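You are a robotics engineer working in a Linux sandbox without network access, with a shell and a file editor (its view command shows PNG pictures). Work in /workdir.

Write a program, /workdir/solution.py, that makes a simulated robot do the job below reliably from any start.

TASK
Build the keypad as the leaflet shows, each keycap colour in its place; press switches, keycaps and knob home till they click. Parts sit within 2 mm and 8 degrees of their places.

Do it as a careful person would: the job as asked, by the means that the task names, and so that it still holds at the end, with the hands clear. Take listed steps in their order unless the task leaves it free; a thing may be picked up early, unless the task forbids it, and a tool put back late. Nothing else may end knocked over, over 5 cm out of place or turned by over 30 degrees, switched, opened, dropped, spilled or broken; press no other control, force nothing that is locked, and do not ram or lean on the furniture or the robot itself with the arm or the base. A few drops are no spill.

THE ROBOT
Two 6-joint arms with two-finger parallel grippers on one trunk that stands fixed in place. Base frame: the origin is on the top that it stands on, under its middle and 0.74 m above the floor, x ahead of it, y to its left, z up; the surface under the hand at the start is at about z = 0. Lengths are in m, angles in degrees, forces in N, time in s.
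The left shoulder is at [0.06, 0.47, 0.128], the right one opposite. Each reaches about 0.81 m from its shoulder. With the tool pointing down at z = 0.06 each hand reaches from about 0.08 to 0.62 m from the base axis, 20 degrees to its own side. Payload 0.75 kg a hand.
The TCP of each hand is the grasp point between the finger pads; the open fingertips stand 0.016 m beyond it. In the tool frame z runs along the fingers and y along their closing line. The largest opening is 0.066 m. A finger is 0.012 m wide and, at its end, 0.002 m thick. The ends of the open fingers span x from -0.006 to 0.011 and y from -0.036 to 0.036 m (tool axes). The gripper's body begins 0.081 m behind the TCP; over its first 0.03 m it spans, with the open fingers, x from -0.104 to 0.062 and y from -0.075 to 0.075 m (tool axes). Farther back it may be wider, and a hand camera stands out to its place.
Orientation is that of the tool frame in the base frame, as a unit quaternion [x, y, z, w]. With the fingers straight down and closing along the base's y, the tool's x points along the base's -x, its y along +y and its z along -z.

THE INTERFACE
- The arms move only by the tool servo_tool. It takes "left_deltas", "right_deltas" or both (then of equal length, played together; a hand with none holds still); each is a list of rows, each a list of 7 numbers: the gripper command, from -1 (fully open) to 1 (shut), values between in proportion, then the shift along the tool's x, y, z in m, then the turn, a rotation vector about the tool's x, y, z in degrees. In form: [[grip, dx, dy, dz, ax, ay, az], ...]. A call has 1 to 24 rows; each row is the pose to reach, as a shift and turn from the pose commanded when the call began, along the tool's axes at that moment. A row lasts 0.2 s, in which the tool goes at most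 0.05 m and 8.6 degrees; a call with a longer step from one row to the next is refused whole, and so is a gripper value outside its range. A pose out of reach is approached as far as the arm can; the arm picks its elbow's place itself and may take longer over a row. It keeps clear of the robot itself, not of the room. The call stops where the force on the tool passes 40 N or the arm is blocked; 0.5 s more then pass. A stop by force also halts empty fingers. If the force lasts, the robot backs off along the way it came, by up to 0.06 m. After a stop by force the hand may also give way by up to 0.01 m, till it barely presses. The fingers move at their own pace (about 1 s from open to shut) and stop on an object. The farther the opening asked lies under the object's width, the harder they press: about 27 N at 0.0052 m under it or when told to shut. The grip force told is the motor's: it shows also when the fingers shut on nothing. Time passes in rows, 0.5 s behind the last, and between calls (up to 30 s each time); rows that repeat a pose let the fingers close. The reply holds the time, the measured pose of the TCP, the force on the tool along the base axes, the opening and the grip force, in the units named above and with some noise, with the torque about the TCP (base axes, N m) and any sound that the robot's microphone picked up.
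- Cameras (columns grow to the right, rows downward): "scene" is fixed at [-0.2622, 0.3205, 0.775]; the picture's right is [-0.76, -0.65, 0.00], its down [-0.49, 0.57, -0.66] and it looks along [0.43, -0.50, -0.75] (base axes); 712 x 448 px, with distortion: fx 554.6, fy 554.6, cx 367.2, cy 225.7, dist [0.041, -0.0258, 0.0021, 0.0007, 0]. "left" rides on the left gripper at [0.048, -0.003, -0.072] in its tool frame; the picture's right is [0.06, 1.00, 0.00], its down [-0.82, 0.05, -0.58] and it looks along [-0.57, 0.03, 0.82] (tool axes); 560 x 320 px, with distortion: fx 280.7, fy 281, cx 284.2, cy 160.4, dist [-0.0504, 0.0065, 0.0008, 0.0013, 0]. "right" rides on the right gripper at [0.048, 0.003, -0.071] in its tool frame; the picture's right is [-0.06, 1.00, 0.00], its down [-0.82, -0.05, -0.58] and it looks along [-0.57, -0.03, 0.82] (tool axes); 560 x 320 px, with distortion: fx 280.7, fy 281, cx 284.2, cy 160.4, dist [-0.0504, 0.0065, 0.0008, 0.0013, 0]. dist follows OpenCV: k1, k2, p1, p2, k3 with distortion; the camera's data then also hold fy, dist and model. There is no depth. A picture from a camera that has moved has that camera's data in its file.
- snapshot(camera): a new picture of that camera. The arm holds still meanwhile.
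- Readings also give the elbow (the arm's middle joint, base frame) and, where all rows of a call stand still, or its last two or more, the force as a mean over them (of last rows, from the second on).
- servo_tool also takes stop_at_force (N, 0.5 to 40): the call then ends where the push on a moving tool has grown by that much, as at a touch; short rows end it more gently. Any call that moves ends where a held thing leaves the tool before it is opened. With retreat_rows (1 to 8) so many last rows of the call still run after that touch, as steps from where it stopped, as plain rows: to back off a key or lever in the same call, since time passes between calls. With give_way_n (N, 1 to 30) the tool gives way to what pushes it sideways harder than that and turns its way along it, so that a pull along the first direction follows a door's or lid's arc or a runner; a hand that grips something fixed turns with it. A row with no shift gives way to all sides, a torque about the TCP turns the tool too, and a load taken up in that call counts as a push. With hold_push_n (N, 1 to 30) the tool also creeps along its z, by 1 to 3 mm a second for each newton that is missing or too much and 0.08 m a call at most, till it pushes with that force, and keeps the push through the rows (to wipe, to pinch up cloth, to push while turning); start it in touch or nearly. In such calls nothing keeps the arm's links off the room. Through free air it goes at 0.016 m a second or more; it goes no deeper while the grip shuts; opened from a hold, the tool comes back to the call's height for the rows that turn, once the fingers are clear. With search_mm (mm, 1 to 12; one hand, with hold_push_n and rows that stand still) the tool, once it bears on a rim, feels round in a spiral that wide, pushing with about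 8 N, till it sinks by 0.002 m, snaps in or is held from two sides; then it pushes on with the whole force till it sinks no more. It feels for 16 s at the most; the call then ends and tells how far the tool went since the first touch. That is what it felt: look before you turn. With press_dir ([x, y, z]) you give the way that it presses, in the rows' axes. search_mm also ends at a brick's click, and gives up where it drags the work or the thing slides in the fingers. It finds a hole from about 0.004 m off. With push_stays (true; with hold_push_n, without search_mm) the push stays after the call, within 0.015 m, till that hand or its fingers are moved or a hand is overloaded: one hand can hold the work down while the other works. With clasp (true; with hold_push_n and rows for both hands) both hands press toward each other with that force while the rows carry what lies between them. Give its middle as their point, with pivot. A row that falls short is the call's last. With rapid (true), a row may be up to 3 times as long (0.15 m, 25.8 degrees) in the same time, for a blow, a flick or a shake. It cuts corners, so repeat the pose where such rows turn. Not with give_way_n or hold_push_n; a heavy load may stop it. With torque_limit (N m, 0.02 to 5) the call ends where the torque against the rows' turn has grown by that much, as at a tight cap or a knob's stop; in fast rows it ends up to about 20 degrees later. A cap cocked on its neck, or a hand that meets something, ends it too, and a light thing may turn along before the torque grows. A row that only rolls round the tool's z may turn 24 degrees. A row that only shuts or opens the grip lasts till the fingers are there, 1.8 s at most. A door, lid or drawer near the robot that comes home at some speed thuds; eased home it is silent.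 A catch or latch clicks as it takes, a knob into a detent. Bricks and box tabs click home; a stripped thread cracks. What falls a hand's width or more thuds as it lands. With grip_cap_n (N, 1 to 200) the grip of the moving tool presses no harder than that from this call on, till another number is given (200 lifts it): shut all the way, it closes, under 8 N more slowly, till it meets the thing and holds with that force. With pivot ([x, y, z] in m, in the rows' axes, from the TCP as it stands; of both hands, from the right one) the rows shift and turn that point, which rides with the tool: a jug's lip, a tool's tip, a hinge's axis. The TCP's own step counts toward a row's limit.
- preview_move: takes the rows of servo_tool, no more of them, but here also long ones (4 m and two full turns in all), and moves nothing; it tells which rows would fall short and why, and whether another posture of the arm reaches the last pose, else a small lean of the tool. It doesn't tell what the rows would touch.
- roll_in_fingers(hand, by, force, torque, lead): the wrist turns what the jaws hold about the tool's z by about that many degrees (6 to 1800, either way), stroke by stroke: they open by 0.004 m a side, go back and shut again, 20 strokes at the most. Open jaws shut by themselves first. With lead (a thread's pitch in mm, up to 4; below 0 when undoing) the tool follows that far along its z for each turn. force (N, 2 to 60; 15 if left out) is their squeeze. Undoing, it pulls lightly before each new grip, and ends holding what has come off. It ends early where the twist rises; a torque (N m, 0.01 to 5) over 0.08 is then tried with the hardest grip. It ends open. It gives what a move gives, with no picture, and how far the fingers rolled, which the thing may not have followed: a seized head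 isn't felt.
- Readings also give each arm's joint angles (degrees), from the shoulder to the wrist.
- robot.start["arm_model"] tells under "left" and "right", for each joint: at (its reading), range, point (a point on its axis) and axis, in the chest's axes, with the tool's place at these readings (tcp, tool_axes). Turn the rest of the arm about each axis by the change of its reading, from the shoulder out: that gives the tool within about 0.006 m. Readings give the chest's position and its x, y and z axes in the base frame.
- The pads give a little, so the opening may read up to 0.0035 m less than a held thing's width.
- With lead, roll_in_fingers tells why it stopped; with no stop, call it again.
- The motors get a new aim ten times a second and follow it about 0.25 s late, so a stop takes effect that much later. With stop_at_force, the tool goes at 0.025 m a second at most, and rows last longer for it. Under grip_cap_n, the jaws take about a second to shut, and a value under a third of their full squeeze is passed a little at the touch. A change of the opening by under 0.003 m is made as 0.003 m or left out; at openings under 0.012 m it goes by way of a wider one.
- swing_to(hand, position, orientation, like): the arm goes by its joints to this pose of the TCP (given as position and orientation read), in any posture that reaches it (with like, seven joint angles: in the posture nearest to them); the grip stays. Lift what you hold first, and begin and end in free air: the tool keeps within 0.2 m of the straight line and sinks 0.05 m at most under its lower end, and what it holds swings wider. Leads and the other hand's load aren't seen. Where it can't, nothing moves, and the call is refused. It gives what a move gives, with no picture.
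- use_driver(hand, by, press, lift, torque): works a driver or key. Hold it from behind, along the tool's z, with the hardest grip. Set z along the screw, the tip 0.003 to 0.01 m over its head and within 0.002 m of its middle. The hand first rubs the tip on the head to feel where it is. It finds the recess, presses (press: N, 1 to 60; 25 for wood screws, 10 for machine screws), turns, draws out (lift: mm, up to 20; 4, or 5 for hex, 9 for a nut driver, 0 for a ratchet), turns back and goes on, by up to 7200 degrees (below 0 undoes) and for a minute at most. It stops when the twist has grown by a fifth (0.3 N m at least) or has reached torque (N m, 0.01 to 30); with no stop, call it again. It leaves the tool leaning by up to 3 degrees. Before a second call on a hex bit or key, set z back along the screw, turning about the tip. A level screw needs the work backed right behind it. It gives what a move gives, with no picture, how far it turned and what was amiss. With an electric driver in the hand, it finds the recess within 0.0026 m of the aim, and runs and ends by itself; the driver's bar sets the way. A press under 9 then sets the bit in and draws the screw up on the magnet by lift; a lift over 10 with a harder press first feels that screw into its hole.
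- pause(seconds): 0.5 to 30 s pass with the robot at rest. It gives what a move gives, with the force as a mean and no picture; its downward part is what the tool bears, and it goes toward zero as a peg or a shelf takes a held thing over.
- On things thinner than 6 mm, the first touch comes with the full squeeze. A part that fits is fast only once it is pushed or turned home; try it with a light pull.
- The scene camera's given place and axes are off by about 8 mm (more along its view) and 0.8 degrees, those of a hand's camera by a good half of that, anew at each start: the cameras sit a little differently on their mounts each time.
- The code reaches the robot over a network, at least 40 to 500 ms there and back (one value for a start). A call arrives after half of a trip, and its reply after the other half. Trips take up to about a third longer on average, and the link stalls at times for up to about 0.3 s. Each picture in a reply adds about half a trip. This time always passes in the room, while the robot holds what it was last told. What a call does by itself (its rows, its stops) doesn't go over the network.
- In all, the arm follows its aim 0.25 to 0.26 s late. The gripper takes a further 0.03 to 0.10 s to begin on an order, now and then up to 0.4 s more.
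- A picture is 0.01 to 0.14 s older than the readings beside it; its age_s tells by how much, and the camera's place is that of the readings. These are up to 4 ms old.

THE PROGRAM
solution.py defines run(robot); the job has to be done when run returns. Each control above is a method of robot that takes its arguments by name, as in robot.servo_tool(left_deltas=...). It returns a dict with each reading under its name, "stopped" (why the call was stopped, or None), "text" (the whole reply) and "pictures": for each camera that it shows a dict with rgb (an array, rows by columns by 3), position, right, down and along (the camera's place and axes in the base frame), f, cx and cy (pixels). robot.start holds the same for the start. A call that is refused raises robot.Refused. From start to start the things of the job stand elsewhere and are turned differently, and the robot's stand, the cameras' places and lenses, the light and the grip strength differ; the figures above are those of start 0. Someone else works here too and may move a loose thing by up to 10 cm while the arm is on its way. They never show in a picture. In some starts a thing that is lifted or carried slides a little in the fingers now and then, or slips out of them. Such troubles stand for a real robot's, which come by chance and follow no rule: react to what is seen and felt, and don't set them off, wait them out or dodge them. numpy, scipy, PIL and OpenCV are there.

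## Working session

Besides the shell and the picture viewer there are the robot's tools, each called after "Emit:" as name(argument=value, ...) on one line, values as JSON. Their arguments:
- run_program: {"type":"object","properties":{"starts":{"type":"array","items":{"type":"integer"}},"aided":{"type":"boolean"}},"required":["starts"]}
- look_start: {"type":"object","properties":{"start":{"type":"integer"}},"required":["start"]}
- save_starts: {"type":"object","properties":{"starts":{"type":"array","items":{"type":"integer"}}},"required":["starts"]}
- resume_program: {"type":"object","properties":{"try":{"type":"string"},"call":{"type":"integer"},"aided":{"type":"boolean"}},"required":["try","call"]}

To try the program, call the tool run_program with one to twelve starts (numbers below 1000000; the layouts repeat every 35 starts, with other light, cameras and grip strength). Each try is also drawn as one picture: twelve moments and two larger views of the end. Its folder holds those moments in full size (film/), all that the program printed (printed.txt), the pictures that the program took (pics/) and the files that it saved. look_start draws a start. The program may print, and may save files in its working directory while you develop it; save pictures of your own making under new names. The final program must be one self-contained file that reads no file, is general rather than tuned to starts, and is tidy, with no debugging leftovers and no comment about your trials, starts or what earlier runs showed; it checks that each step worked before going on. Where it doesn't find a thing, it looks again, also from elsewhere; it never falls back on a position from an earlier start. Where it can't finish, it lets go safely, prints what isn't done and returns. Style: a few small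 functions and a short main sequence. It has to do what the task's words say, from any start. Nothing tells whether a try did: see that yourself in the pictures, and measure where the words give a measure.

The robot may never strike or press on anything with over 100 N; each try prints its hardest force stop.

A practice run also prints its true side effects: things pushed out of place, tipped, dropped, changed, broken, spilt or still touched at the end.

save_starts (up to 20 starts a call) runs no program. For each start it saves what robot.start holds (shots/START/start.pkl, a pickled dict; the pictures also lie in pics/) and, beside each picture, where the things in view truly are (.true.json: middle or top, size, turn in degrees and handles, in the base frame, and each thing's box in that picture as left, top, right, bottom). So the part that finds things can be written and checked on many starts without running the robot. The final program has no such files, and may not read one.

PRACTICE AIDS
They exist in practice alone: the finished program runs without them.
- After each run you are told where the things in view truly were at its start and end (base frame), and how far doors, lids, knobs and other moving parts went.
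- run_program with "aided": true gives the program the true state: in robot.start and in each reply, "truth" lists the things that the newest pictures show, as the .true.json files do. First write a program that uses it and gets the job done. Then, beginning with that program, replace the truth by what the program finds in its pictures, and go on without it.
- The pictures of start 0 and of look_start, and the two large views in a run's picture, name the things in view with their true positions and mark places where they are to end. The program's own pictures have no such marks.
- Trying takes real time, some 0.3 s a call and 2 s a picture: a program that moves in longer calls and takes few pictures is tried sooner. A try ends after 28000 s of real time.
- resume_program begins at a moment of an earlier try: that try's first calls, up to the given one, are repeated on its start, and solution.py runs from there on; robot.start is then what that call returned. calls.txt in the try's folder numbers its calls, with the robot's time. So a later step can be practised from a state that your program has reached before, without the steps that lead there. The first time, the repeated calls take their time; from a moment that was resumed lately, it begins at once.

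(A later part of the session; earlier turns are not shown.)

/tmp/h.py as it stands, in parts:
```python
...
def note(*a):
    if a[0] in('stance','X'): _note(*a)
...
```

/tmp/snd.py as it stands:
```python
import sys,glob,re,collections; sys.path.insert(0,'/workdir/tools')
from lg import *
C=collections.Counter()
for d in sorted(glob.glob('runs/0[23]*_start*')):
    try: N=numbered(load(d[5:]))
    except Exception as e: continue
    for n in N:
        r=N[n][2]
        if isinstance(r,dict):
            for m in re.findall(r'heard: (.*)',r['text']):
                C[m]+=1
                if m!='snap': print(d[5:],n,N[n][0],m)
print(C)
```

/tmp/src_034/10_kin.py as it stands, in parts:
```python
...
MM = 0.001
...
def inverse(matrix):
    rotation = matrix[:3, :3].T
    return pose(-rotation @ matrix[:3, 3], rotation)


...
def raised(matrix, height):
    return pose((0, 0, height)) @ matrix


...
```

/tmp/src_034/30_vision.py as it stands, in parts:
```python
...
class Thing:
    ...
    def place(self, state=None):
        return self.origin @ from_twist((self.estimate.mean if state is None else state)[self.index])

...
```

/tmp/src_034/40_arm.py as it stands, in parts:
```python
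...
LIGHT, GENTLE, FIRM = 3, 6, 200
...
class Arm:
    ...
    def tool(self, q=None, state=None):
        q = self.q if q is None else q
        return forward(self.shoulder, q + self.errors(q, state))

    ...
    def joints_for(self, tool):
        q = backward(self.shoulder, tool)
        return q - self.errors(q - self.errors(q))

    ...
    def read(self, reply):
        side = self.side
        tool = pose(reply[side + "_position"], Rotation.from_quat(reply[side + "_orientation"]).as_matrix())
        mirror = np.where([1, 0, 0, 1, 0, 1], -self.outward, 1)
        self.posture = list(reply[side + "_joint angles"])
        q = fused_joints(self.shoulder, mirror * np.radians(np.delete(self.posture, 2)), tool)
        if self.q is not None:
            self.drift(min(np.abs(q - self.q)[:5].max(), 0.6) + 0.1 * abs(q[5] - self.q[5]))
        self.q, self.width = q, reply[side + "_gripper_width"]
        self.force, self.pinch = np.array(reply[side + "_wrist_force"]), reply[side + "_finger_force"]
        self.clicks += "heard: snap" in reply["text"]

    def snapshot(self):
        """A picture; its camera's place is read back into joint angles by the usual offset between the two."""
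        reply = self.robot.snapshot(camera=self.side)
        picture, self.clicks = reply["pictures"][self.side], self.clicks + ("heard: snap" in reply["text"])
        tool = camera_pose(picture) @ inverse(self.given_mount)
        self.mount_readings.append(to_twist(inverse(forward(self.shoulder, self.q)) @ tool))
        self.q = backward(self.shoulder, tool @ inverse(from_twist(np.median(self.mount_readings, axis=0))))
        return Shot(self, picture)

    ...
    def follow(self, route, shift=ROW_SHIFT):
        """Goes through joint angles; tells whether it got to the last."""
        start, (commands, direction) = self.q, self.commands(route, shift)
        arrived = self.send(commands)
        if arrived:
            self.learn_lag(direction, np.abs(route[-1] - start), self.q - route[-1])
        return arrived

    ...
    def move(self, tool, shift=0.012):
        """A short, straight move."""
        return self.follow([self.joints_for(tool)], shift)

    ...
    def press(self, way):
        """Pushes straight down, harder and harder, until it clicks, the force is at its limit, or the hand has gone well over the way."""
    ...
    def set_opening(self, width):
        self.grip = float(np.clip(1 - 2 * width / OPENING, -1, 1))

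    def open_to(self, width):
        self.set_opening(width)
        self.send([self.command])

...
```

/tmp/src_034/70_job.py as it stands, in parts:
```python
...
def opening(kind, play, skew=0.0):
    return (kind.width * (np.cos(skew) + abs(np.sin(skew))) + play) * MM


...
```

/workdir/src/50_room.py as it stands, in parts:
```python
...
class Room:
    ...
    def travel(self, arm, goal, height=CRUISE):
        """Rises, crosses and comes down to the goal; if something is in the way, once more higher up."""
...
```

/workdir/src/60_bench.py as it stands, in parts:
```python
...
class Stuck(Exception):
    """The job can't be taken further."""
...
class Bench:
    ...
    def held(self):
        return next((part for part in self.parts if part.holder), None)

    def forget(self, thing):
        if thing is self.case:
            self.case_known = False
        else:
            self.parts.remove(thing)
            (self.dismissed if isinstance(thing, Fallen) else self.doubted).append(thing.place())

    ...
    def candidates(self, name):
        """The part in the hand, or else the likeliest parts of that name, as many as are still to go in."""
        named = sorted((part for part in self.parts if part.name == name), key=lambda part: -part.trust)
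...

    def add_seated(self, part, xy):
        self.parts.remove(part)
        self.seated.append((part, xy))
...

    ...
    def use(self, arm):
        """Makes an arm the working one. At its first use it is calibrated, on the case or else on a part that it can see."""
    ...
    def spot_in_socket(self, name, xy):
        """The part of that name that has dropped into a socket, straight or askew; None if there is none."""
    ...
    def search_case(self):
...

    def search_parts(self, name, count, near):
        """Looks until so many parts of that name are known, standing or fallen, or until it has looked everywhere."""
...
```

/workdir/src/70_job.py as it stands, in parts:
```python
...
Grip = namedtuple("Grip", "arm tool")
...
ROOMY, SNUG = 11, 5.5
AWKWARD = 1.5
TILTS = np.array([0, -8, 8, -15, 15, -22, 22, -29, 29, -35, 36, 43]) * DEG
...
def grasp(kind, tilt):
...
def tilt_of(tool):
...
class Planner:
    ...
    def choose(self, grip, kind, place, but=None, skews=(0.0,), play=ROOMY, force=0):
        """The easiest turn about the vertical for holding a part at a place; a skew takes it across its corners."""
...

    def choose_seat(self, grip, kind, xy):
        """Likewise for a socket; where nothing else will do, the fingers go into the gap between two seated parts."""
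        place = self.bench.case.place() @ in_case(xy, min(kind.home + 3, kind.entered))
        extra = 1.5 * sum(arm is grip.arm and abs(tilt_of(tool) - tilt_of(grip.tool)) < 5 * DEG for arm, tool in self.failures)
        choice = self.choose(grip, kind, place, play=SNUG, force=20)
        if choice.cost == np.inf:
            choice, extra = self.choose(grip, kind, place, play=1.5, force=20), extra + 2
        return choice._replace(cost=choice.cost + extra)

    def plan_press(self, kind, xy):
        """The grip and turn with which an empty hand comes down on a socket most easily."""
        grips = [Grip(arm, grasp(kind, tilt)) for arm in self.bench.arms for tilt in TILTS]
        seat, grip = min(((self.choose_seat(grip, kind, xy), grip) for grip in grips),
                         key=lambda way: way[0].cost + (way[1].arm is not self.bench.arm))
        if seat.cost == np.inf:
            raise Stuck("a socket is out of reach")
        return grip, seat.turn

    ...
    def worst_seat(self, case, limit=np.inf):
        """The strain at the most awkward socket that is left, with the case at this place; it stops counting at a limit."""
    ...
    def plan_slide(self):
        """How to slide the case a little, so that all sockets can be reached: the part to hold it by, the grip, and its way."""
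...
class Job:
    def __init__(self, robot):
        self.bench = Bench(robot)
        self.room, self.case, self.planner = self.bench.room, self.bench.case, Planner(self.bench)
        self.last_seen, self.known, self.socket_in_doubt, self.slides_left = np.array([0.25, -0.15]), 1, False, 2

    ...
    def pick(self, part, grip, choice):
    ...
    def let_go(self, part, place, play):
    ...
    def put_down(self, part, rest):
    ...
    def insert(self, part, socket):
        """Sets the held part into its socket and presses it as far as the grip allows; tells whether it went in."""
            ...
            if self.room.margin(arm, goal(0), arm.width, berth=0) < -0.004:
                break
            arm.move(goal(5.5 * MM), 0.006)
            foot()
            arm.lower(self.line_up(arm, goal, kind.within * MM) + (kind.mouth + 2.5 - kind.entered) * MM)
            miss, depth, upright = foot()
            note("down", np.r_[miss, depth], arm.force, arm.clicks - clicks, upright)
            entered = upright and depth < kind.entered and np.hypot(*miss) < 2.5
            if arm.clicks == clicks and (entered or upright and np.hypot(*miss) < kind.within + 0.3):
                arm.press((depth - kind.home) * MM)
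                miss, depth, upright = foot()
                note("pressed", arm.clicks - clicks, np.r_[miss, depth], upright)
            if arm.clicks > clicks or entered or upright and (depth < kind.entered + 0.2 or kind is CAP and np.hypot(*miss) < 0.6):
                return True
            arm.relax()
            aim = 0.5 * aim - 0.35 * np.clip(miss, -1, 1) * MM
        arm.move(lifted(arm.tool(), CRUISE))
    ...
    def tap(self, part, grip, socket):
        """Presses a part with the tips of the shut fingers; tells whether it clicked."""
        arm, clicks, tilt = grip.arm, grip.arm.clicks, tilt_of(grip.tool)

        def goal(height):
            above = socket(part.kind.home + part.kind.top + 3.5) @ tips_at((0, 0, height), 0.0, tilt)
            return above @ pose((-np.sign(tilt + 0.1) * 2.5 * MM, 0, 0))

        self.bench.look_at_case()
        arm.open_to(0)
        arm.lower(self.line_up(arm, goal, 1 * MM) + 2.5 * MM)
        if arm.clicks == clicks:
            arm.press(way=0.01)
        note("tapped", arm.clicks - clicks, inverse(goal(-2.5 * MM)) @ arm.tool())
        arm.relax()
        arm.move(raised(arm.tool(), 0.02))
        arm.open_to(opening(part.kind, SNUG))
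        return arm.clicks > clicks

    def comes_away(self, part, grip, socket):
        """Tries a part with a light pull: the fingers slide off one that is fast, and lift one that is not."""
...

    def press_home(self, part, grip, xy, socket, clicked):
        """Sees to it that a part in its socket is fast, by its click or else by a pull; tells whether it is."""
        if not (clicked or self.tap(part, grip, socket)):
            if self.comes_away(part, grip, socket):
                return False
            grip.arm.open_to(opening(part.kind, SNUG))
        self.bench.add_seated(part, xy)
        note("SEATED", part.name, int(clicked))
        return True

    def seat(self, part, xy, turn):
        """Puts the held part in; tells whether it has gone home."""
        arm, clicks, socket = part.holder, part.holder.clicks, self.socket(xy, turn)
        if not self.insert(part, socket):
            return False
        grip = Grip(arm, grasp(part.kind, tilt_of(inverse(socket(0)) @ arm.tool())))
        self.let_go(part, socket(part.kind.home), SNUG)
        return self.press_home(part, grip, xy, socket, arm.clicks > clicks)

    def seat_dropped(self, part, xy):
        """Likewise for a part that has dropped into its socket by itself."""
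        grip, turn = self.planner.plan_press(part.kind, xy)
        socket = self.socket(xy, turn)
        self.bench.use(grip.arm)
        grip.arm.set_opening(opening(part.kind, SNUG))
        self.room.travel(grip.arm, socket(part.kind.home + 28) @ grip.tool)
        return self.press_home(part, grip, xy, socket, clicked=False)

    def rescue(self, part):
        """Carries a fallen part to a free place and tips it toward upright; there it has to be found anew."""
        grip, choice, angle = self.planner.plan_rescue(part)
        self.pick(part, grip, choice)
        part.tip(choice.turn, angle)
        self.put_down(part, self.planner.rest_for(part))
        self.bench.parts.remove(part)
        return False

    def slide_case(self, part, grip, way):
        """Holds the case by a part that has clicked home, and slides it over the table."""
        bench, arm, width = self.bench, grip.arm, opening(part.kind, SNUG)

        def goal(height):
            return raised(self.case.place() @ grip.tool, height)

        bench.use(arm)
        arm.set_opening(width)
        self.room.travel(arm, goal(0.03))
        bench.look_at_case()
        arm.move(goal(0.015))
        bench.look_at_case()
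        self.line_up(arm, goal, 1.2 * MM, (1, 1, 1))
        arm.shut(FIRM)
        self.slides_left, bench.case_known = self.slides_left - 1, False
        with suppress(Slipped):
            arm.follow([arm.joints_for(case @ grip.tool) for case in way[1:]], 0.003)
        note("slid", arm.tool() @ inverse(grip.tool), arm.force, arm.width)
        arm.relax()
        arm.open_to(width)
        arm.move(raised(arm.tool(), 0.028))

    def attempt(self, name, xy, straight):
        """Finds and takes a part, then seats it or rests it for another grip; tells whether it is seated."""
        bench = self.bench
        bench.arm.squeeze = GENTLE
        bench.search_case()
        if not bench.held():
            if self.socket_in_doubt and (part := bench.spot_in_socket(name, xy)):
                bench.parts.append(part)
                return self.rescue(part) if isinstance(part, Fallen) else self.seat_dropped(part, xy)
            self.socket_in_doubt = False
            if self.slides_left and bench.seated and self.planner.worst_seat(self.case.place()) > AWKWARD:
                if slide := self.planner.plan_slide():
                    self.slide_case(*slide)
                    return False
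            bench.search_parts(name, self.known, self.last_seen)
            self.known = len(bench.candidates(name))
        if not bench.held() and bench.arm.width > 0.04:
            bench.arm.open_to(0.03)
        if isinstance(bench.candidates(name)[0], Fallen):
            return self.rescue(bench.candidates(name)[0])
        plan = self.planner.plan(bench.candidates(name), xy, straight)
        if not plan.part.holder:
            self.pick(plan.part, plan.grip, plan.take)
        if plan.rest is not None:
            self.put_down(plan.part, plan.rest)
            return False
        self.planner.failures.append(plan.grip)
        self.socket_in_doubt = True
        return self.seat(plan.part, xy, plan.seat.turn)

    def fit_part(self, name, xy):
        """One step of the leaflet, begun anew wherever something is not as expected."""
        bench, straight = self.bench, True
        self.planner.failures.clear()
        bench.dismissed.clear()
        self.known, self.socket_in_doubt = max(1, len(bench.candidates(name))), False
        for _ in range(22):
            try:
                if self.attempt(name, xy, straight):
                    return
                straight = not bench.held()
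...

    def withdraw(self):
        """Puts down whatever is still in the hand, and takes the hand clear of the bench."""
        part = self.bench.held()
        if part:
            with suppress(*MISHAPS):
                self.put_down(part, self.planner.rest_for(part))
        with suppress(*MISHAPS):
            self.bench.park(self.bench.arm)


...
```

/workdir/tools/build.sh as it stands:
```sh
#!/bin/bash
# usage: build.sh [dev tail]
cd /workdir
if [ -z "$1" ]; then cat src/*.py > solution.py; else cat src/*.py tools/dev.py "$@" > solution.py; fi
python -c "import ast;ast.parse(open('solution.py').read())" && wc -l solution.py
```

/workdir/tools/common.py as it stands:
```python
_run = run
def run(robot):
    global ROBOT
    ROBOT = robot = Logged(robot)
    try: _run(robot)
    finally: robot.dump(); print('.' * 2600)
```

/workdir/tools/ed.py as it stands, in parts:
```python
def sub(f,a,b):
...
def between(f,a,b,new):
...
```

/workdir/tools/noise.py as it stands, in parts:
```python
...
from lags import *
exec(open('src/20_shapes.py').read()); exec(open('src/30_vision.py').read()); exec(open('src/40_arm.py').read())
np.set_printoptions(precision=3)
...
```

View /workdir/out/cov.png

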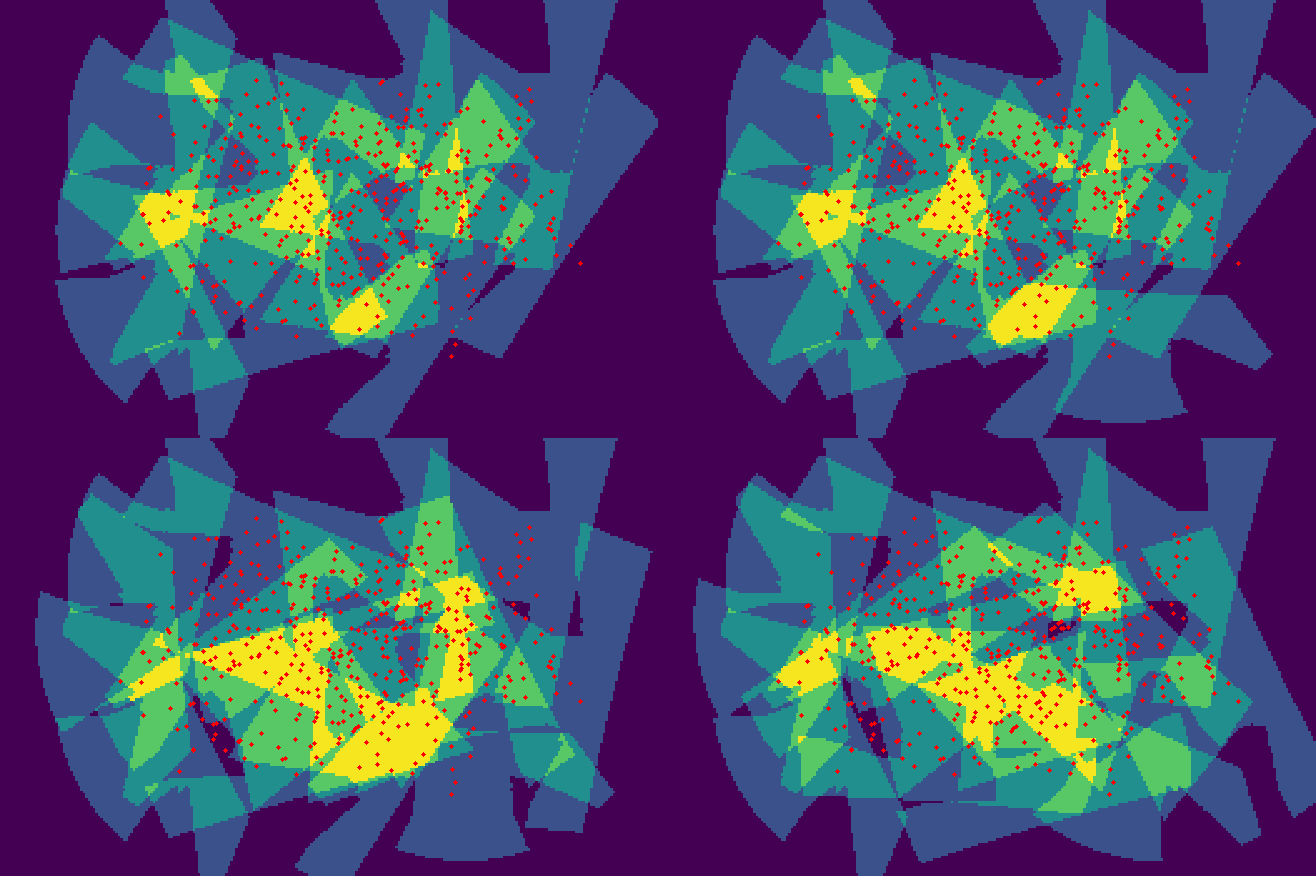

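```bash
cd /workdir; rm -rf /tmp/src_037; cp -r src /tmp/src_037; cat > /tmp/e.py <<'E'
exec(open('tools/ed.py').read())
between('60_bench.py','SPOTS = ','LOOKOUT','''SPOTS = [(0.40, -0.45), (0.40, -0.25), (0.40, -0.05), (0.40, 0.15), (0.25, 0.15), (0.25, -0.05), (0.25, -0.25),
         (0.25, -0.45), (0.20, -0.53), (0.05, -0.35), (0.10, -0.25), (0.10, -0.05), (0.10, 0.15)]
''')
sub('40_arm.py','''        self.clicks += "heard: snap" in reply["text"]
''','''        self.listen(reply)

    def listen(self, reply):
        """Counts the clicks of parts that go home, less the pops of those that come loose."""
        heard = " ".join(re.findall(r"heard: (.*)", reply["text"]))
        self.clicks += heard.count("snap") - heard.count("pop")
''')
sub('40_arm.py','''        picture, self.clicks = reply["pictures"][self.side], self.clicks + ("heard: snap" in reply["text"])
''','''        self.listen(reply)
        picture = reply["pictures"][self.side]
''')
f='70_job.py'
sub(f,'''self.last_seen, self.known, self.socket_in_doubt, self.slides_left = np.array([0.25, -0.15]), 1, False, 2''',
'''self.last_seen, self.known, self.socket_in_doubt = np.array([0.25, -0.15]), 1, False
        self.slides_left, self.clicks_missed = 2, 0''')
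sub(f,"if arm.clicks == clicks and (entered","if arm.clicks <= clicks and (entered")
sub(f,'''        if arm.clicks == clicks:
            arm.press(way=0.01)''','''        if arm.clicks <= clicks:
            arm.press(way=0.01)''')
between(f,'    def press_home(','    def rescue(','''    def press_home(self, part, grip, xy, socket, clicked):
        """Sees to it that a part in its socket is fast, by its click or else by a pull. A loose one stays in the hand."""
        if not (clicked or self.tap(part, grip, socket)):
            if self.comes_away(part, grip, socket):
                return
            grip.arm.open_to(opening(part.kind, SNUG))
        self.bench.add_seated(part, xy)
        note("SEATED", part.name, int(clicked))

    def seat(self, part, xy, turn):
        """Puts the held part in and presses it home."""
        arm, clicks, socket = part.holder, part.holder.clicks, self.socket(xy, turn)
        if self.insert(part, socket):
            grip = Grip(arm, grasp(part.kind, tilt_of(inverse(socket(0)) @ arm.tool())))
            self.let_go(part, socket(part.kind.home), SNUG)
            self.press_home(part, grip, xy, socket, arm.clicks > clicks)

    def go_over(self, part, xy):
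        """Brings an empty hand over a part that sits in its socket; gives the grip and the socket."""
        grip, turn = self.planner.plan_press(part, xy)
        socket = self.socket(xy, turn)
        self.bench.use(grip.arm)
        grip.arm.set_opening(opening(part.kind, SNUG))
        self.room.travel(grip.arm, socket(part.kind.home + 28) @ grip.tool)
        return grip, socket

    def press_again(self):
        """If a seated part has popped loose, presses one after the other, the latest first, until it has clicked anew."""
        def clicks_missing():
            return len(self.bench.seated) - sum(arm.clicks for arm in self.bench.arms)

        for xy, part in reversed({xy: part for part, xy in self.bench.seated}.items()):
            if clicks_missing() > self.clicks_missed:
                note("AGAIN", part.name, xy)
                with suppress(Stuck, Blocked):
                    self.tap(part, *self.go_over(part, xy))
        self.clicks_missed = max(0, clicks_missing())

''')
sub(f,'''        self.bench.parts.remove(part)
        return False
''','''        self.bench.parts.remove(part)
''')
sub(f,'''            arm.follow([arm.joints_for(case @ grip.tool) for case in way[1:]], 0.003)''',
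'''            for case in way[1:]:
                arm.move(raised(case @ grip.tool, -2 * MM), 0.003)''')
sub(f,"and slides it over the table.","and slides it over the table, bearing down a little.")
between(f,'    def attempt(','    def withdraw(','''    def attempt(self, name, xy, straight):
        """Finds and takes a part, then seats it or rests it for another grip."""
        bench = self.bench
        if not bench.held():
            if self.socket_in_doubt and (part := bench.spot_in_socket(name, xy)):
                bench.parts.append(part)
                if isinstance(part, Fallen):
                    return self.rescue(part)
                return self.press_home(part, xy, *self.go_over(part, xy))
            self.socket_in_doubt = False
            if self.slides_left and bench.seated and self.planner.worst_seat(self.case.place()) > AWKWARD:
                if slide := self.planner.plan_slide():
                    return self.slide_case(*slide)
            bench.search_parts(name, self.known, self.last_seen)
            self.known = len(bench.candidates(name))
            if bench.arm.width > 0.04:
                bench.arm.open_to(0.03)
        if isinstance(bench.candidates(name)[0], Fallen):
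            return self.rescue(bench.candidates(name)[0])
        plan = self.planner.plan(bench.candidates(name), xy, straight)
        if not plan.part.holder:
            self.pick(plan.part, plan.grip, plan.take)
        if plan.rest is not None:
            return self.put_down(plan.part, plan.rest)
        self.planner.failures.append(plan.grip)
        self.socket_in_doubt = True
        return self.seat(plan.part, xy, plan.seat.turn)

    def fit_part(self, name, xy):
        """One step of the leaflet, begun anew wherever something is not as expected."""
        bench, straight, seated = self.bench, True, len(self.bench.seated)
        self.planner.failures.clear()
        bench.dismissed.clear()
        self.known, self.socket_in_doubt = max(1, len(bench.candidates(name))), False
        for _ in range(24):
            try:
                bench.arm.squeeze = GENTLE
                bench.search_case()
                if not bench.held():
                    self.press_again()
                if len(bench.seated) > seated:
                    return
                self.attempt(name, xy, straight)
                straight = not bench.held()
            except Lost as lost:
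                note("LOST", getattr(lost.thing, "name", "case"))
                bench.forget(lost.thing)
                straight = True
            except Slipped:
                note("SLIPPED", bench.held() and bench.held().name, bench.arm.tool())
                self.last_seen, straight = bench.arm.tool()[:2, 3], True
                if bench.held():
                    bench.forget(bench.held())
            except Blocked:
                note("BLOCKED")
        raise Stuck("the " + name + " would not go in")

''')
sub(f,"def press_home(self, part, grip, xy, socket, clicked):","def press_home(self, part, xy, grip, socket, clicked=False):")
sub(f,"self.press_home(part, grip, xy, socket, arm.clicks > clicks)","self.press_home(part, xy, grip, socket, arm.clicks > clicks)")
sub(f,'''    def choose_seat(self, grip, kind, xy):''','''    def choose_seat(self, grip, kind, xy, but=None):''')
sub(f,"self.choose(grip, kind, place, play=SNUG, force=20)","self.choose(grip, kind, place, but, play=SNUG, force=20)")
sub(f,"self.choose(grip, kind, place, play=1.5, force=20)","self.choose(grip, kind, place, but, play=1.5, force=20)")
between(f,'    def plan_press(','        if seat.cost == np.inf','''    def plan_press(self, part, xy):
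        """The grip and turn with which an empty hand comes down most easily on a part in its socket."""
        grips = [Grip(arm, grasp(part.kind, tilt)) for arm in self.bench.arms for tilt in TILTS]
        seat, grip = min(((self.choose_seat(grip, part.kind, xy, part), grip) for grip in grips),
                         key=lambda way: way[0].cost + (way[1].arm is not self.bench.arm))
''')
E
python /tmp/e.py; cat src/10_kin.py; cat tools/sum.py; cat tools/skip.py
```

```text
import re
from collections import namedtuple
from contextlib import suppress
from copy import copy
from itertools import product

import cv2
import numpy as np
from scipy.ndimage import gaussian_filter
from scipy.spatial import ConvexHull
from scipy.spatial.transform import Rotation

MM = 0.001
DEG = np.pi / 180


# ---------------------------------------------------------------- poses

def pose(position=(0, 0, 0), rotation=None):
    matrix = np.eye(4)
    matrix[:3, 3] = position
    if rotation is not None:
        matrix[:3, :3] = rotation
    return matrix


def about_y(angle):
    c, s = np.cos(angle), np.sin(angle)
    return np.array([[c, 0, s], [0, 1, 0], [-s, 0, c]])


def about_z(angle):
    c, s = np.cos(angle), np.sin(angle)
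    return np.array([[c, -s, 0], [s, c, 0], [0, 0, 1]])


def flat(x, y, yaw, z=0.0):
    """The pose of something that stands level."""
    return pose((x, y, z), about_z(yaw))


def from_twist(twist):
    return pose(twist[:3], cv2.Rodrigues(np.array(twist[3:], float))[0])


def to_twist(matrix):
    return np.r_[matrix[:3, 3], Rotation.from_matrix(matrix[:3, :3]).as_rotvec()]


def inverse(matrix):
    rotation = matrix[:3, :3].T
    return pose(-rotation @ matrix[:3, 3], rotation)


def apply(matrix, points):
    return np.asarray(points) @ matrix[:3, :3].T + matrix[:3, 3]


def raised(matrix, height):
    return pose((0, 0, height)) @ matrix


def heading(matrix):
    return np.arctan2(matrix[1, 0], matrix[0, 0])


def distance_between(first, second):
    return np.linalg.norm(first[:2, 3] - second[:2, 3])


def pointing_down(position, yaw, tilt=0.0):
    """A tool pose whose camera faces along yaw; tilt swings the fingers that way too."""
    return pose(position, about_z(yaw) @ about_y(np.pi - tilt))


# ---------------------------------------------------------------- kinematics

UPPER_ARM = np.array([0.05955, 0.0, 0.3])
FOREARM = 0.3
WRIST_TO_TCP = 0.1998


def forward(shoulder, q):
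    """The tool's pose at the joint angles q; all roll joints count anticlockwise."""
    upper = about_z(q[0]) @ about_y(q[1])
    fore = upper @ about_y(q[2])
    tool = fore @ about_z(q[3]) @ about_y(q[4]) @ about_z(q[5])
    return pose(shoulder + upper @ UPPER_ARM + fore[:, 2] * FOREARM + tool[:, 2] * WRIST_TO_TCP, tool)


def backward(shoulder, tool):
    """The elbow-up joint angles for a tool pose; beyond reach, those of the arm stretched toward it."""
    wrist = tool[:3, 3] - tool[:3, 2] * WRIST_TO_TCP - shoulder
    upper = np.linalg.norm(UPPER_ARM)
    span = np.clip(np.linalg.norm(wrist), 0.01, upper + FOREARM - 0.1 * MM)
    lean = np.arctan2(np.hypot(*wrist[:2]), wrist[2])
    first = lean - np.arccos((upper ** 2 + span ** 2 - FOREARM ** 2) / (2 * upper * span))
    second = lean + np.arccos((FOREARM ** 2 + span ** 2 - upper ** 2) / (2 * FOREARM * span))
    swing, lift = np.arctan2(wrist[1], wrist[0]), first - np.arctan2(UPPER_ARM[0], UPPER_ARM[2])
    rest = (about_z(swing) @ about_y(second)).T @ tool[:3, :3]
    return np.array([swing, lift, second - lift, np.arctan2(rest[1, 2], rest[0, 2]),
                     np.arccos(np.clip(rest[2, 2], -1, 1)), np.arctan2(rest[2, 1], -rest[2, 0])])


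def jacobian(shoulder, q):
    """The tool's twist, in its own axes, for a turn of each joint."""
    back = inverse(forward(shoulder, q))
    return np.array([to_twist(back @ forward(shoulder, q + step)) for step in np.eye(6) * 1e-6]).T / 1e-6


def fused_joints(shoulder, q, tool):
    """The joint angles that agree best with both the rounded joint readings and the tool's reading."""
    weights = 0.033 * DEG / np.repeat([0.1 * MM, 0.06 * DEG], 3)
    slopes = jacobian(shoulder, q) * weights[:, None]
    miss = weights * to_twist(inverse(forward(shoulder, q)) @ tool)
    return q + np.linalg.solve(slopes.T @ slopes + np.eye(6), slopes.T @ miss)
# compact summary of runs
import sys,glob,re
for run in sys.argv[1:]:
  for d in sorted(glob.glob(f'/workdir/runs/{run}*') if '_' not in run else glob.glob(f'/workdir/runs/{run}')):
    out=[];cur=''
    for l in open(d+'/printed.txt'):
        w=l.split()
        if len(w)<3 or not w[0].isdigit():
            if l.strip('.\n '): out.append(cur); cur=''; out.append(l.strip()[:150])
            continue
        k=w[2]
        if k=='PLAN':
            m=re.search(r'PLAN (.*) (right|left) (\S+) (\S+) (\S+)',l); cur+=' <%s %s%s%d%s'%(w[0],m[1][:3],'' if m[2]=='right' else 'L',float(m[3]),'' if m[5]=='None' else '>')
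        elif k=='line': cur+="'"
        elif k=='down': cur+='d'
        elif k=='pressed': cur+='p'
        elif k=='tapped': cur+='T'
        elif k=='pulled': cur+='U'
        elif k=='SLID': cur+='s'
        elif k=='SEATED': cur+='=%s'%w[-1]
        elif k=='study': cur+='o' if w[3]!='None' else 'x'
        elif k=='hold' and w[3]=='None': cur+='?'
        elif k=='SOCKET': cur+='S'
        elif k=='DROP': cur+=' DROP@%s'%w[0]
        elif k=='stance': cur+='e'
        elif k=='found': cur+='+'
        elif k.isupper(): cur+=' %s(%s@%s)'%(k,' '.join(w[3:5]),w[0])
    print(d.split('/')[-1],' '.join(out),cur)
def run(robot):
    job, missing = Job(robot), []
    job.bench.survey()
    for name, xy in STEPS:
        if xy in missing: continue
        try: job.fit_part(name, xy)
        except Stuck as reason:
            note("STUCK", reason); missing.append(xy)
            if job.bench.held(): job.withdraw()
    job.withdraw()
```

```bash
cd /workdir; cat > tools/pop.py <<'E'
_slide = Job.slide_case
def slide_case(self, part, grip, way):
    _slide(self, part, grip, [way[0], *way[1:-1], raised(way[-1], 0.009)])
Job.slide_case = slide_case
E
tools/build.sh tools/pop.py tools/common.py
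```

```text
2021 solution.py
```

Emit:
run_program(starts=[49,29])

```text
start 49: the program ran to its end; ended at 818 s after 599 calls; force stops 0; side effects: none; picture: runs/038_start49/film.png
truly, at the start (base frame, m): keypad case middle [0.203, -0.093, 0.016], turned -88.0 degrees; key switch middle [0.255, 0.032, 0.008], turned -76.0 degrees; red keycap middle [0.345, -0.154, 0.005], turned 176.0 degrees; key switch middle [0.297, -0.235, 0.008], turned 56.0 degrees; yellow keycap middle [0.293, -0.013, 0.005], turned -123.0 degrees; key switch middle [0.176, 0.091, 0.008], turned 127.0 degrees; green keycap middle [0.269, -0.402, 0.005], turned -165.0 degrees; key switch middle [0.245, -0.269, 0.008], turned 5.0 degrees; blue keycap middle [0.188, -0.244, 0.005], turned 49.0 degrees; key switch middle [0.1, 0.039, 0.008], turned -134.0 degrees; white keycap middle [0.325, -0.088, 0.005], turned -134.0 degrees; key switch middle [0.085, -0.051, 0.008], turned 55.0 degrees; purple keycap middle [0.089, -0.106, 0.005], turned 157.0 degrees; volume knob middle [0.164, -0.311, 0.008], turned 5.0 degrees; blue timer module middle [0.233, 0.26, 0.006], turned -82.0 degrees; keypad leaflet middle [0.516, -0.219, 0.133], turned -93.0 degrees
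truly, at the end (base frame, m): keypad case middle [0.203, -0.095, 0.016], turned -88.0 degrees; key switch middle [0.221, -0.048, 0.021], turned -88.0 degrees; red keycap middle [0.221, -0.048, 0.03], turned -178.0 degrees; yellow keycap middle [0.222, -0.073, 0.03], turned -88.0 degrees; key switch middle [0.181, -0.049, 0.021], turned -179.0 degrees; green keycap middle [0.223, -0.098, 0.03], turned -88.0 degrees; blue keycap middle [0.181, -0.049, 0.03], turned 92.0 degrees; white keycap middle [0.182, -0.074, 0.03], turned -88.0 degrees; purple keycap middle [0.183, -0.099, 0.03], turned -88.0 degrees; volume knob middle [0.194, -0.137, 0.029], turned 17.0 degrees; gold cover plate middle [0.323, 0.51, 0.014], turned -88.0 degrees; cover rest middle [0.323, 0.51, 0.006], turned -90.0 degrees; brass thumb nut middle [0.345, 0.33, 0.007], turned -90.0 degrees; black sleeve middle [0.288, 0.335, 0.01], turned 90.0 degrees; clock leaflet middle [0.517, 0.51, 0.133], turned -90.0 degrees; clock base middle [0.203, 0.51, 0.024], turned -90.0 degrees
....................................................................................................................................................................................................................................................................................................................................................................................................................................................................................................................................................................................................................................................................................................................................................................................................................................................................................................................................................................................................................................................................................................................................................................................................................................................................................................................................................................................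...............................................................................................................................................................................................................................................................................................................................................................................................................................................................................................................................................................................................................................................................................................................................................................................................................................................................................................................................................................................................................................................................................................................................................................................................................

start 29: the program ran to its end; ended at 1673 s after 1094 calls; force stops 4, the hardest at 46 N; side effects: none; picture: runs/038_start29/film.png
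truly, at the start (base frame, m): keypad case middle [0.037, -0.291, 0.016], turned -110.0 degrees; key switch middle [0.269, 0.086, 0.008], turned -176.0 degrees; red keycap middle [0.324, -0.192, 0.005], turned -68.0 degrees; key switch middle [0.2, -0.176, 0.008], turned -59.0 degrees; yellow keycap middle [0.225, -0.115, 0.005], turned -23.0 degrees; key switch middle [0.285, -0.084, 0.008], turned -44.0 degrees; green keycap middle [0.315, -0.348, 0.005], turned -40.0 degrees; key switch middle [0.231, 0.059, 0.008], turned 123.0 degrees; blue keycap middle [0.337, -0.289, 0.005], turned 62.0 degrees; key switch middle [0.133, 0.116, 0.008], turned 13.0 degrees; white keycap middle [0.238, 0.017, 0.005], turned 54.0 degrees; key switch middle [0.38, -0.176, 0.008], turned -19.0 degrees; purple keycap middle [0.263, -0.176, 0.005], turned 139.0 degrees; volume knob middle [0.378, -0.402, 0.008], turned -132.0 degrees; keypad leaflet middle [0.542, 0.007, 0.133], turned -92.0 degrees; blue timer module middle [0.283, 0.26, 0.006], turned -82.0 degrees
truly, at the end (base frame, m): keypad case middle [0.078, -0.294, 0.016], turned -135.0 degrees; red keycap middle [0.125, -0.276, 0.03], turned 135.0 degrees; key switch middle [0.079, -0.265, 0.021], turned -45.0 degrees; yellow keycap middle [0.107, -0.293, 0.03], turned -46.0 degrees; green keycap middle [0.089, -0.311, 0.03], turned -45.0 degrees; key switch middle [0.097, -0.247, 0.021], turned -135.0 degrees; blue keycap middle [0.097, -0.247, 0.03], turned 45.0 degrees; key switch middle [0.061, -0.282, 0.021], turned 45.0 degrees; white keycap middle [0.079, -0.265, 0.03], turned 135.0 degrees; purple keycap middle [0.061, -0.282, 0.03], turned 135.0 degrees; volume knob middle [0.041, -0.316, 0.029], turned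 -105.0 degrees; round buzzer middle [0.283, 0.335, 0.006], turned -90.0 degrees; controller chip middle [0.223, 0.335, 0.004], turned -85.0 degrees; black sleeve middle [0.338, 0.28, 0.01], turned 90.0 degrees; brass thumb nut middle [0.395, 0.27, 0.007], turned -90.0 degrees; blue timer module middle [0.283, 0.26, 0.006], turned -82.0 degrees
.....................................................................................................................................................................................................................................................................................................................................................................................................................................................................................................................................................................................................................................................................................................................................................................................................................................................................................................................................................................................................................................................................................................................................................................................................................................................................................................................................................................................................................................................................................................................................................................................................................................................................................................................................................................................................................................................................................................................................................................................................................................................................................................................................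..............................................................................................................................................................................................................................................................................................................................................................................................................................................................
```

```bash
cd /workdir; python tools/sum.py 038; python tools/calls.py 038_start29 stops; sed -i 's/^for d in.*/for d in sorted(glob.glob("runs\/"+sys.argv[1]+"*_start*")):/' /tmp/snd.py; python /tmp/snd.py 038; grep "slid \|AGAIN\|tapped" runs/038_start29/printed.txt | cut -c1-150
```

```text
038_start29  oooo+++++++++++++++ <65 swi-29''''dp'T=0 SLIDE(switch right@107)'ooo AGAIN(switch (-46,@143)'T <167 swi-15'''dp=1 <204 swi-22''dp=1 <230 swi-15''''dp=1 <260 swi-22''dp=1 <286 swiL-15>xoxxxoxxxxxxxxoxxxoxxxoxxxxxxxxxxxxxxxxxxxxxxxxxxxooooo' <380 swi-29 LOST(switch@389)+ <393 swi-29'''dp=1 <425 red-8''sd <450 red5>SS <471 red-15 LOST(red keycap@477)+ <485 red-15''sd''sd <520 red2>SS <539 red8'''sd <567 red0>SS <588 red-22''sd'''sdsp'''sd'''sd'''sds?p <669 red4>s?SS <690 red15 LOST(red keycap@696)e RESCUE(red keycap@709)''e RESCUE(red keycap@750)'e RESCUE(red keycap@789)'e RESCUE(red keycap@828)'+ <854 red15''d'dsp'd'dp=1 <909 yel-15'''dp=1 <939 gre-22''dp=1 <965 blu-15''dsp=1 <992 whi-22'''dp=1 <1021 pur-29'''dp=1 <1055 kno-29''dsp'T=0
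038_start49  oooo++++++++++++++ <71 swi0'''''dp=1 <103 swi0''dp=1 <129 swi0''dp=1 <156 swiL-8ooooo''d'''dp=1 <225 swi-29'''d'dp=1 <264 swi-29''''d'''dp''T=0 <320 red0''''dp=1 <351 yel0''dp=1 <377 gre0''dp=1 <404 blu0''dp=1 <431 whi0'''dp=1 <460 pur-22'''dp'T'''U <516 pur-19>SS <540 pur0''dp=1 <566 kno-8'''dsp=1
444 servo r 10 685.6 [0.1352, -0.2694, 0.0477] 0.0162 21.4 [-0.7, -0.6, 6.6] stopped in row 8 (right hand): the force on the tool passed its limit at 40 N (the readings are from after the stop); the commanded pose is now the measured one
561 servo r 10 854.9 [0.1311, -0.2746, 0.0482] 0.0162 23.3 [-0.8, -1.0, 4.6] stopped in row 8 (right hand): the force on the tool passed its limit at 40 N (the readings are from after the stop); the commanded pose is now the measured one
633 servo r 10 965.1 [0.1343, -0.2725, 0.0417] 0.0168 22.4 [-1.7, -0.2, 4.0] stopped in row 4 (right hand): the force on the tool passed its limit at 46 N (the readings are from after the stop); the commanded pose is now the measured one
655 servo r 10 1000.3 [0.1337, -0.2714, 0.0386] 0.0165 21.5 [-0.7, 0.8, 1.8] stopped in row 7 (right hand): the force on the tool passed its limit at 40 N (the readings are from after the stop); the commanded pose is now the measured one
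038_start29 121 servo_tool pop
Counter({'snap': 27, 'pop': 1})
 104  172.7 tapped 1 [0.6  0.46 0.15] rpy [-0.33  0.17 -0.29]
 121  202.4 slid [  74.59 -291.55    5.21] rpy [   0.12   -0.25 -132.64] [ 4.1  4.1 -6. ] 0.01
 143  226.9 AGAIN switch (-46, 20)
 162  255.5 tapped 0 [ 5.99 10.52  9.  ] rpy [-1.93  0.11  0.4 ]
1089 1662.5 tapped 1 [ 0.1   1.01 -0.77] rpy [-0.27 -0.23 -0.07]
```

```bash
cd /workdir; python tools/calls.py 038_start29 113-166 | grep -v "previ" | cut -c1-220; awk '$1>=105 && $1<=166' runs/038_start29/printed.txt | cut -c1-170; python tools/lg.py 038_start29 3 1.3 100,20,480,300 105-166
```

```text
113 servo r 5 186.9 [0.0841, -0.2625, 0.0354] 0.021 0.1 [1.0, -0.2, 5.2] 
114 servo r 6 188.9 [0.0827, -0.2632, 0.03] 0.021 0.1 [-0.6, -1.3, 5.3] 
115 servo r 1 189.9 [0.0827, -0.2632, 0.03] 0.021 0.1 [-2.5, -3.7, -1.9] 
116 servo r 1 191.1 [0.0828, -0.263, 0.0302] 0.0135 23.6 [-1.1, 0.5, -0.2] 
117 servo r 1 192.1 [0.0828, -0.263, 0.0303] 0.0135 23.6 [-1.7, 1.1, 0.7] 
118 servo r 8 194.5 [0.0921, -0.2678, 0.0299] 0.0135 23.2 [-1.6, 10.1, -0.1] 
119 servo r 9 197.2 [0.1031, -0.2729, 0.0298] 0.0135 24.0 [-3.3, 9.5, 4.6] 
120 servo r 9 199.8 [0.1166, -0.279, 0.0296] 0.0135 23.9 [-5.6, 9.7, 6.7] 
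121 servo r 9 202.4 [0.1345, -0.2885, 0.0354] 0.0135 23.9 [4.1, 4.1, -6.0] heard: pop
122 servo r 1 203.4 [0.1355, -0.2895, 0.0354] 0.0135 23.7 [-2.6, -3.8, 0.5] 
123 servo r 1 204.6 [0.1363, -0.2895, 0.0353] 0.0216 0.0 [-3.7, -2.5, 1.7] 
124 servo r 5 206.4 [0.1398, -0.2898, 0.063] 0.0216 0.1 [1.5, 1.0, -9.3] 
132 servo r 24 214.5 [0.1202, -0.2764, 0.087] 0.0657 0.1 [-4.4, -7.4, -1.3] 
133 servo r 14 218.1 [0.1123, -0.2712, 0.0978] 0.0657 0.0 [-3.6, -7.3, -2.2] 
134 snapshot 
136 servo r 5 221.2 [0.1305, -0.2772, 0.0767] 0.0657 0.1 [-0.3, 1.6, 5.2] 
137 snapshot 
139 servo r 7 224.2 [0.1216, -0.2638, 0.0777] 0.0657 0.1 [-3.0, -8.6, -0.6] 
140 snapshot 
142 servo r 5 226.9 [0.1216, -0.2636, 0.0776] 0.0657 0.0 [5.4, 8.8, -2.3] 
143 snapshot 
150 servo r 24 235.5 [0.1316, -0.2695, 0.0722] 0.0207 0.1 [3.2, 10.2, -0.5] 
151 servo r 4 237.2 [0.1328, -0.2692, 0.0638] 0.0207 0.0 [1.0, 0.8, 6.0] 
152 snapshot 
153 servo r 1 239.8 [0.1325, -0.27, 0.0627] 0.0 0.2 [-0.9, -1.8, 3.9] 
154 servo r 6 241.8 [0.1323, -0.2735, 0.0517] 0.0 0.0 [0.4, 1.4, 5.8] 
155 servo r 7 244.0 [0.1301, -0.2722, 0.0462] 0.0 0.0 [0.3, 0.0, 6.0] 
156 servo r 10 246.8 [0.1291, -0.2719, 0.0439] 0.0 0.2 [-0.7, -1.1, 11.5] 
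157 servo r 3 248.2 [0.127, -0.2718, 0.0432] 0.0 0.0 [-2.0, 1.8, 13.2] 
158 servo r 3 249.7 [0.1249, -0.2714, 0.0421] 0.0 0.1 [-0.9, 1.8, 17.4] 
159 servo r 3 251.1 [0.1225, -0.2711, 0.0405] 0.0 0.0 [-4.0, 5.2, 16.1] 
160 servo r 4 252.7 [0.1213, -0.2711, 0.0382] 0.0 0.0 [-3.0, 5.4, 18.2] 
161 servo r 4 254.3 [0.1184, -0.2705, 0.0355] 0.0 0.1 [-7.0, 6.4, 19.8] 
162 servo r 2 255.5 [0.1173, -0.2701, 0.0353] 0.0 0.0 [-1.6, 2.2, -1.0] 
163 servo r 1 256.5 [0.1172, -0.27, 0.0353] 0.0 0.1 [0.2, 2.2, 0.8] 
164 servo r 4 258.2 [0.1166, -0.2702, 0.055] 0.0 0.0 [-0.1, 1.6, -9.1] 
165 servo r 1 259.6 [0.1167, -0.2698, 0.0554] 0.021 0.3 [-0.8, 2.1, -7.6] 
 107  176.8 SEATED switch 0
 107  176.8 SLIDE switch right -29.00 0.65 [  30.3  -288.76   -0.14] rpy [   0.05   -0.03 -108.4 ] [  71.08 -288.76   -0.14] rpy [   0.05   -0.   -132.4 ]
 110  182.2 case 0.85 251 [ 0.21  0.36 -0.26]
 112  184.4 case 0.82 211 [-0.21 -0.18  0.03]
 114  188.9 line [-0.95 -0.32 -0.58]
 121  202.4 slid [  74.59 -291.55    5.21] rpy [   0.12   -0.25 -132.64] [ 4.1  4.1 -6. ] 0.01
 134  218.1 spot case 274 [  68.57 -288.82    0.  ] rpy [   0.      0.   -133.22]
 143  226.9 study 0.89 321 [ 1.24 -0.18 -0.04  3.3   0.35  4.93 -0.37  0.12  0.  ]
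 143  226.9 study 0.91 332 [ 1.25 -0.13 -0.03  3.26  0.38  4.94 -0.35  0.11  0.  ]
 143  226.9 study 0.93 338 [ 1.28 -0.11 -0.05  3.29  0.39  4.96 -0.34  0.11 -0.  ]
 143  226.9 AGAIN switch (-46, 20)
 152  237.2 case 0.64 116 [ 0.34 -0.25  0.02]
 155  244.0 line [-0.13  0.18  0.21]
 157  248.2   push 8 [-2.   1.8 13.2] True
 158  249.7   push 13 [-0.9  1.8 17.4] True
 159  251.1   push 18 [-4.   5.2 16.1] True
 160  252.7   push 23 [-3.   5.4 18.2] True
 161  254.3   push 28 [-7.   6.4 19.8] True
 162  255.5 tapped 0 [ 5.99 10.52  9.  ] rpy [-1.93  0.11  0.4 ]
```

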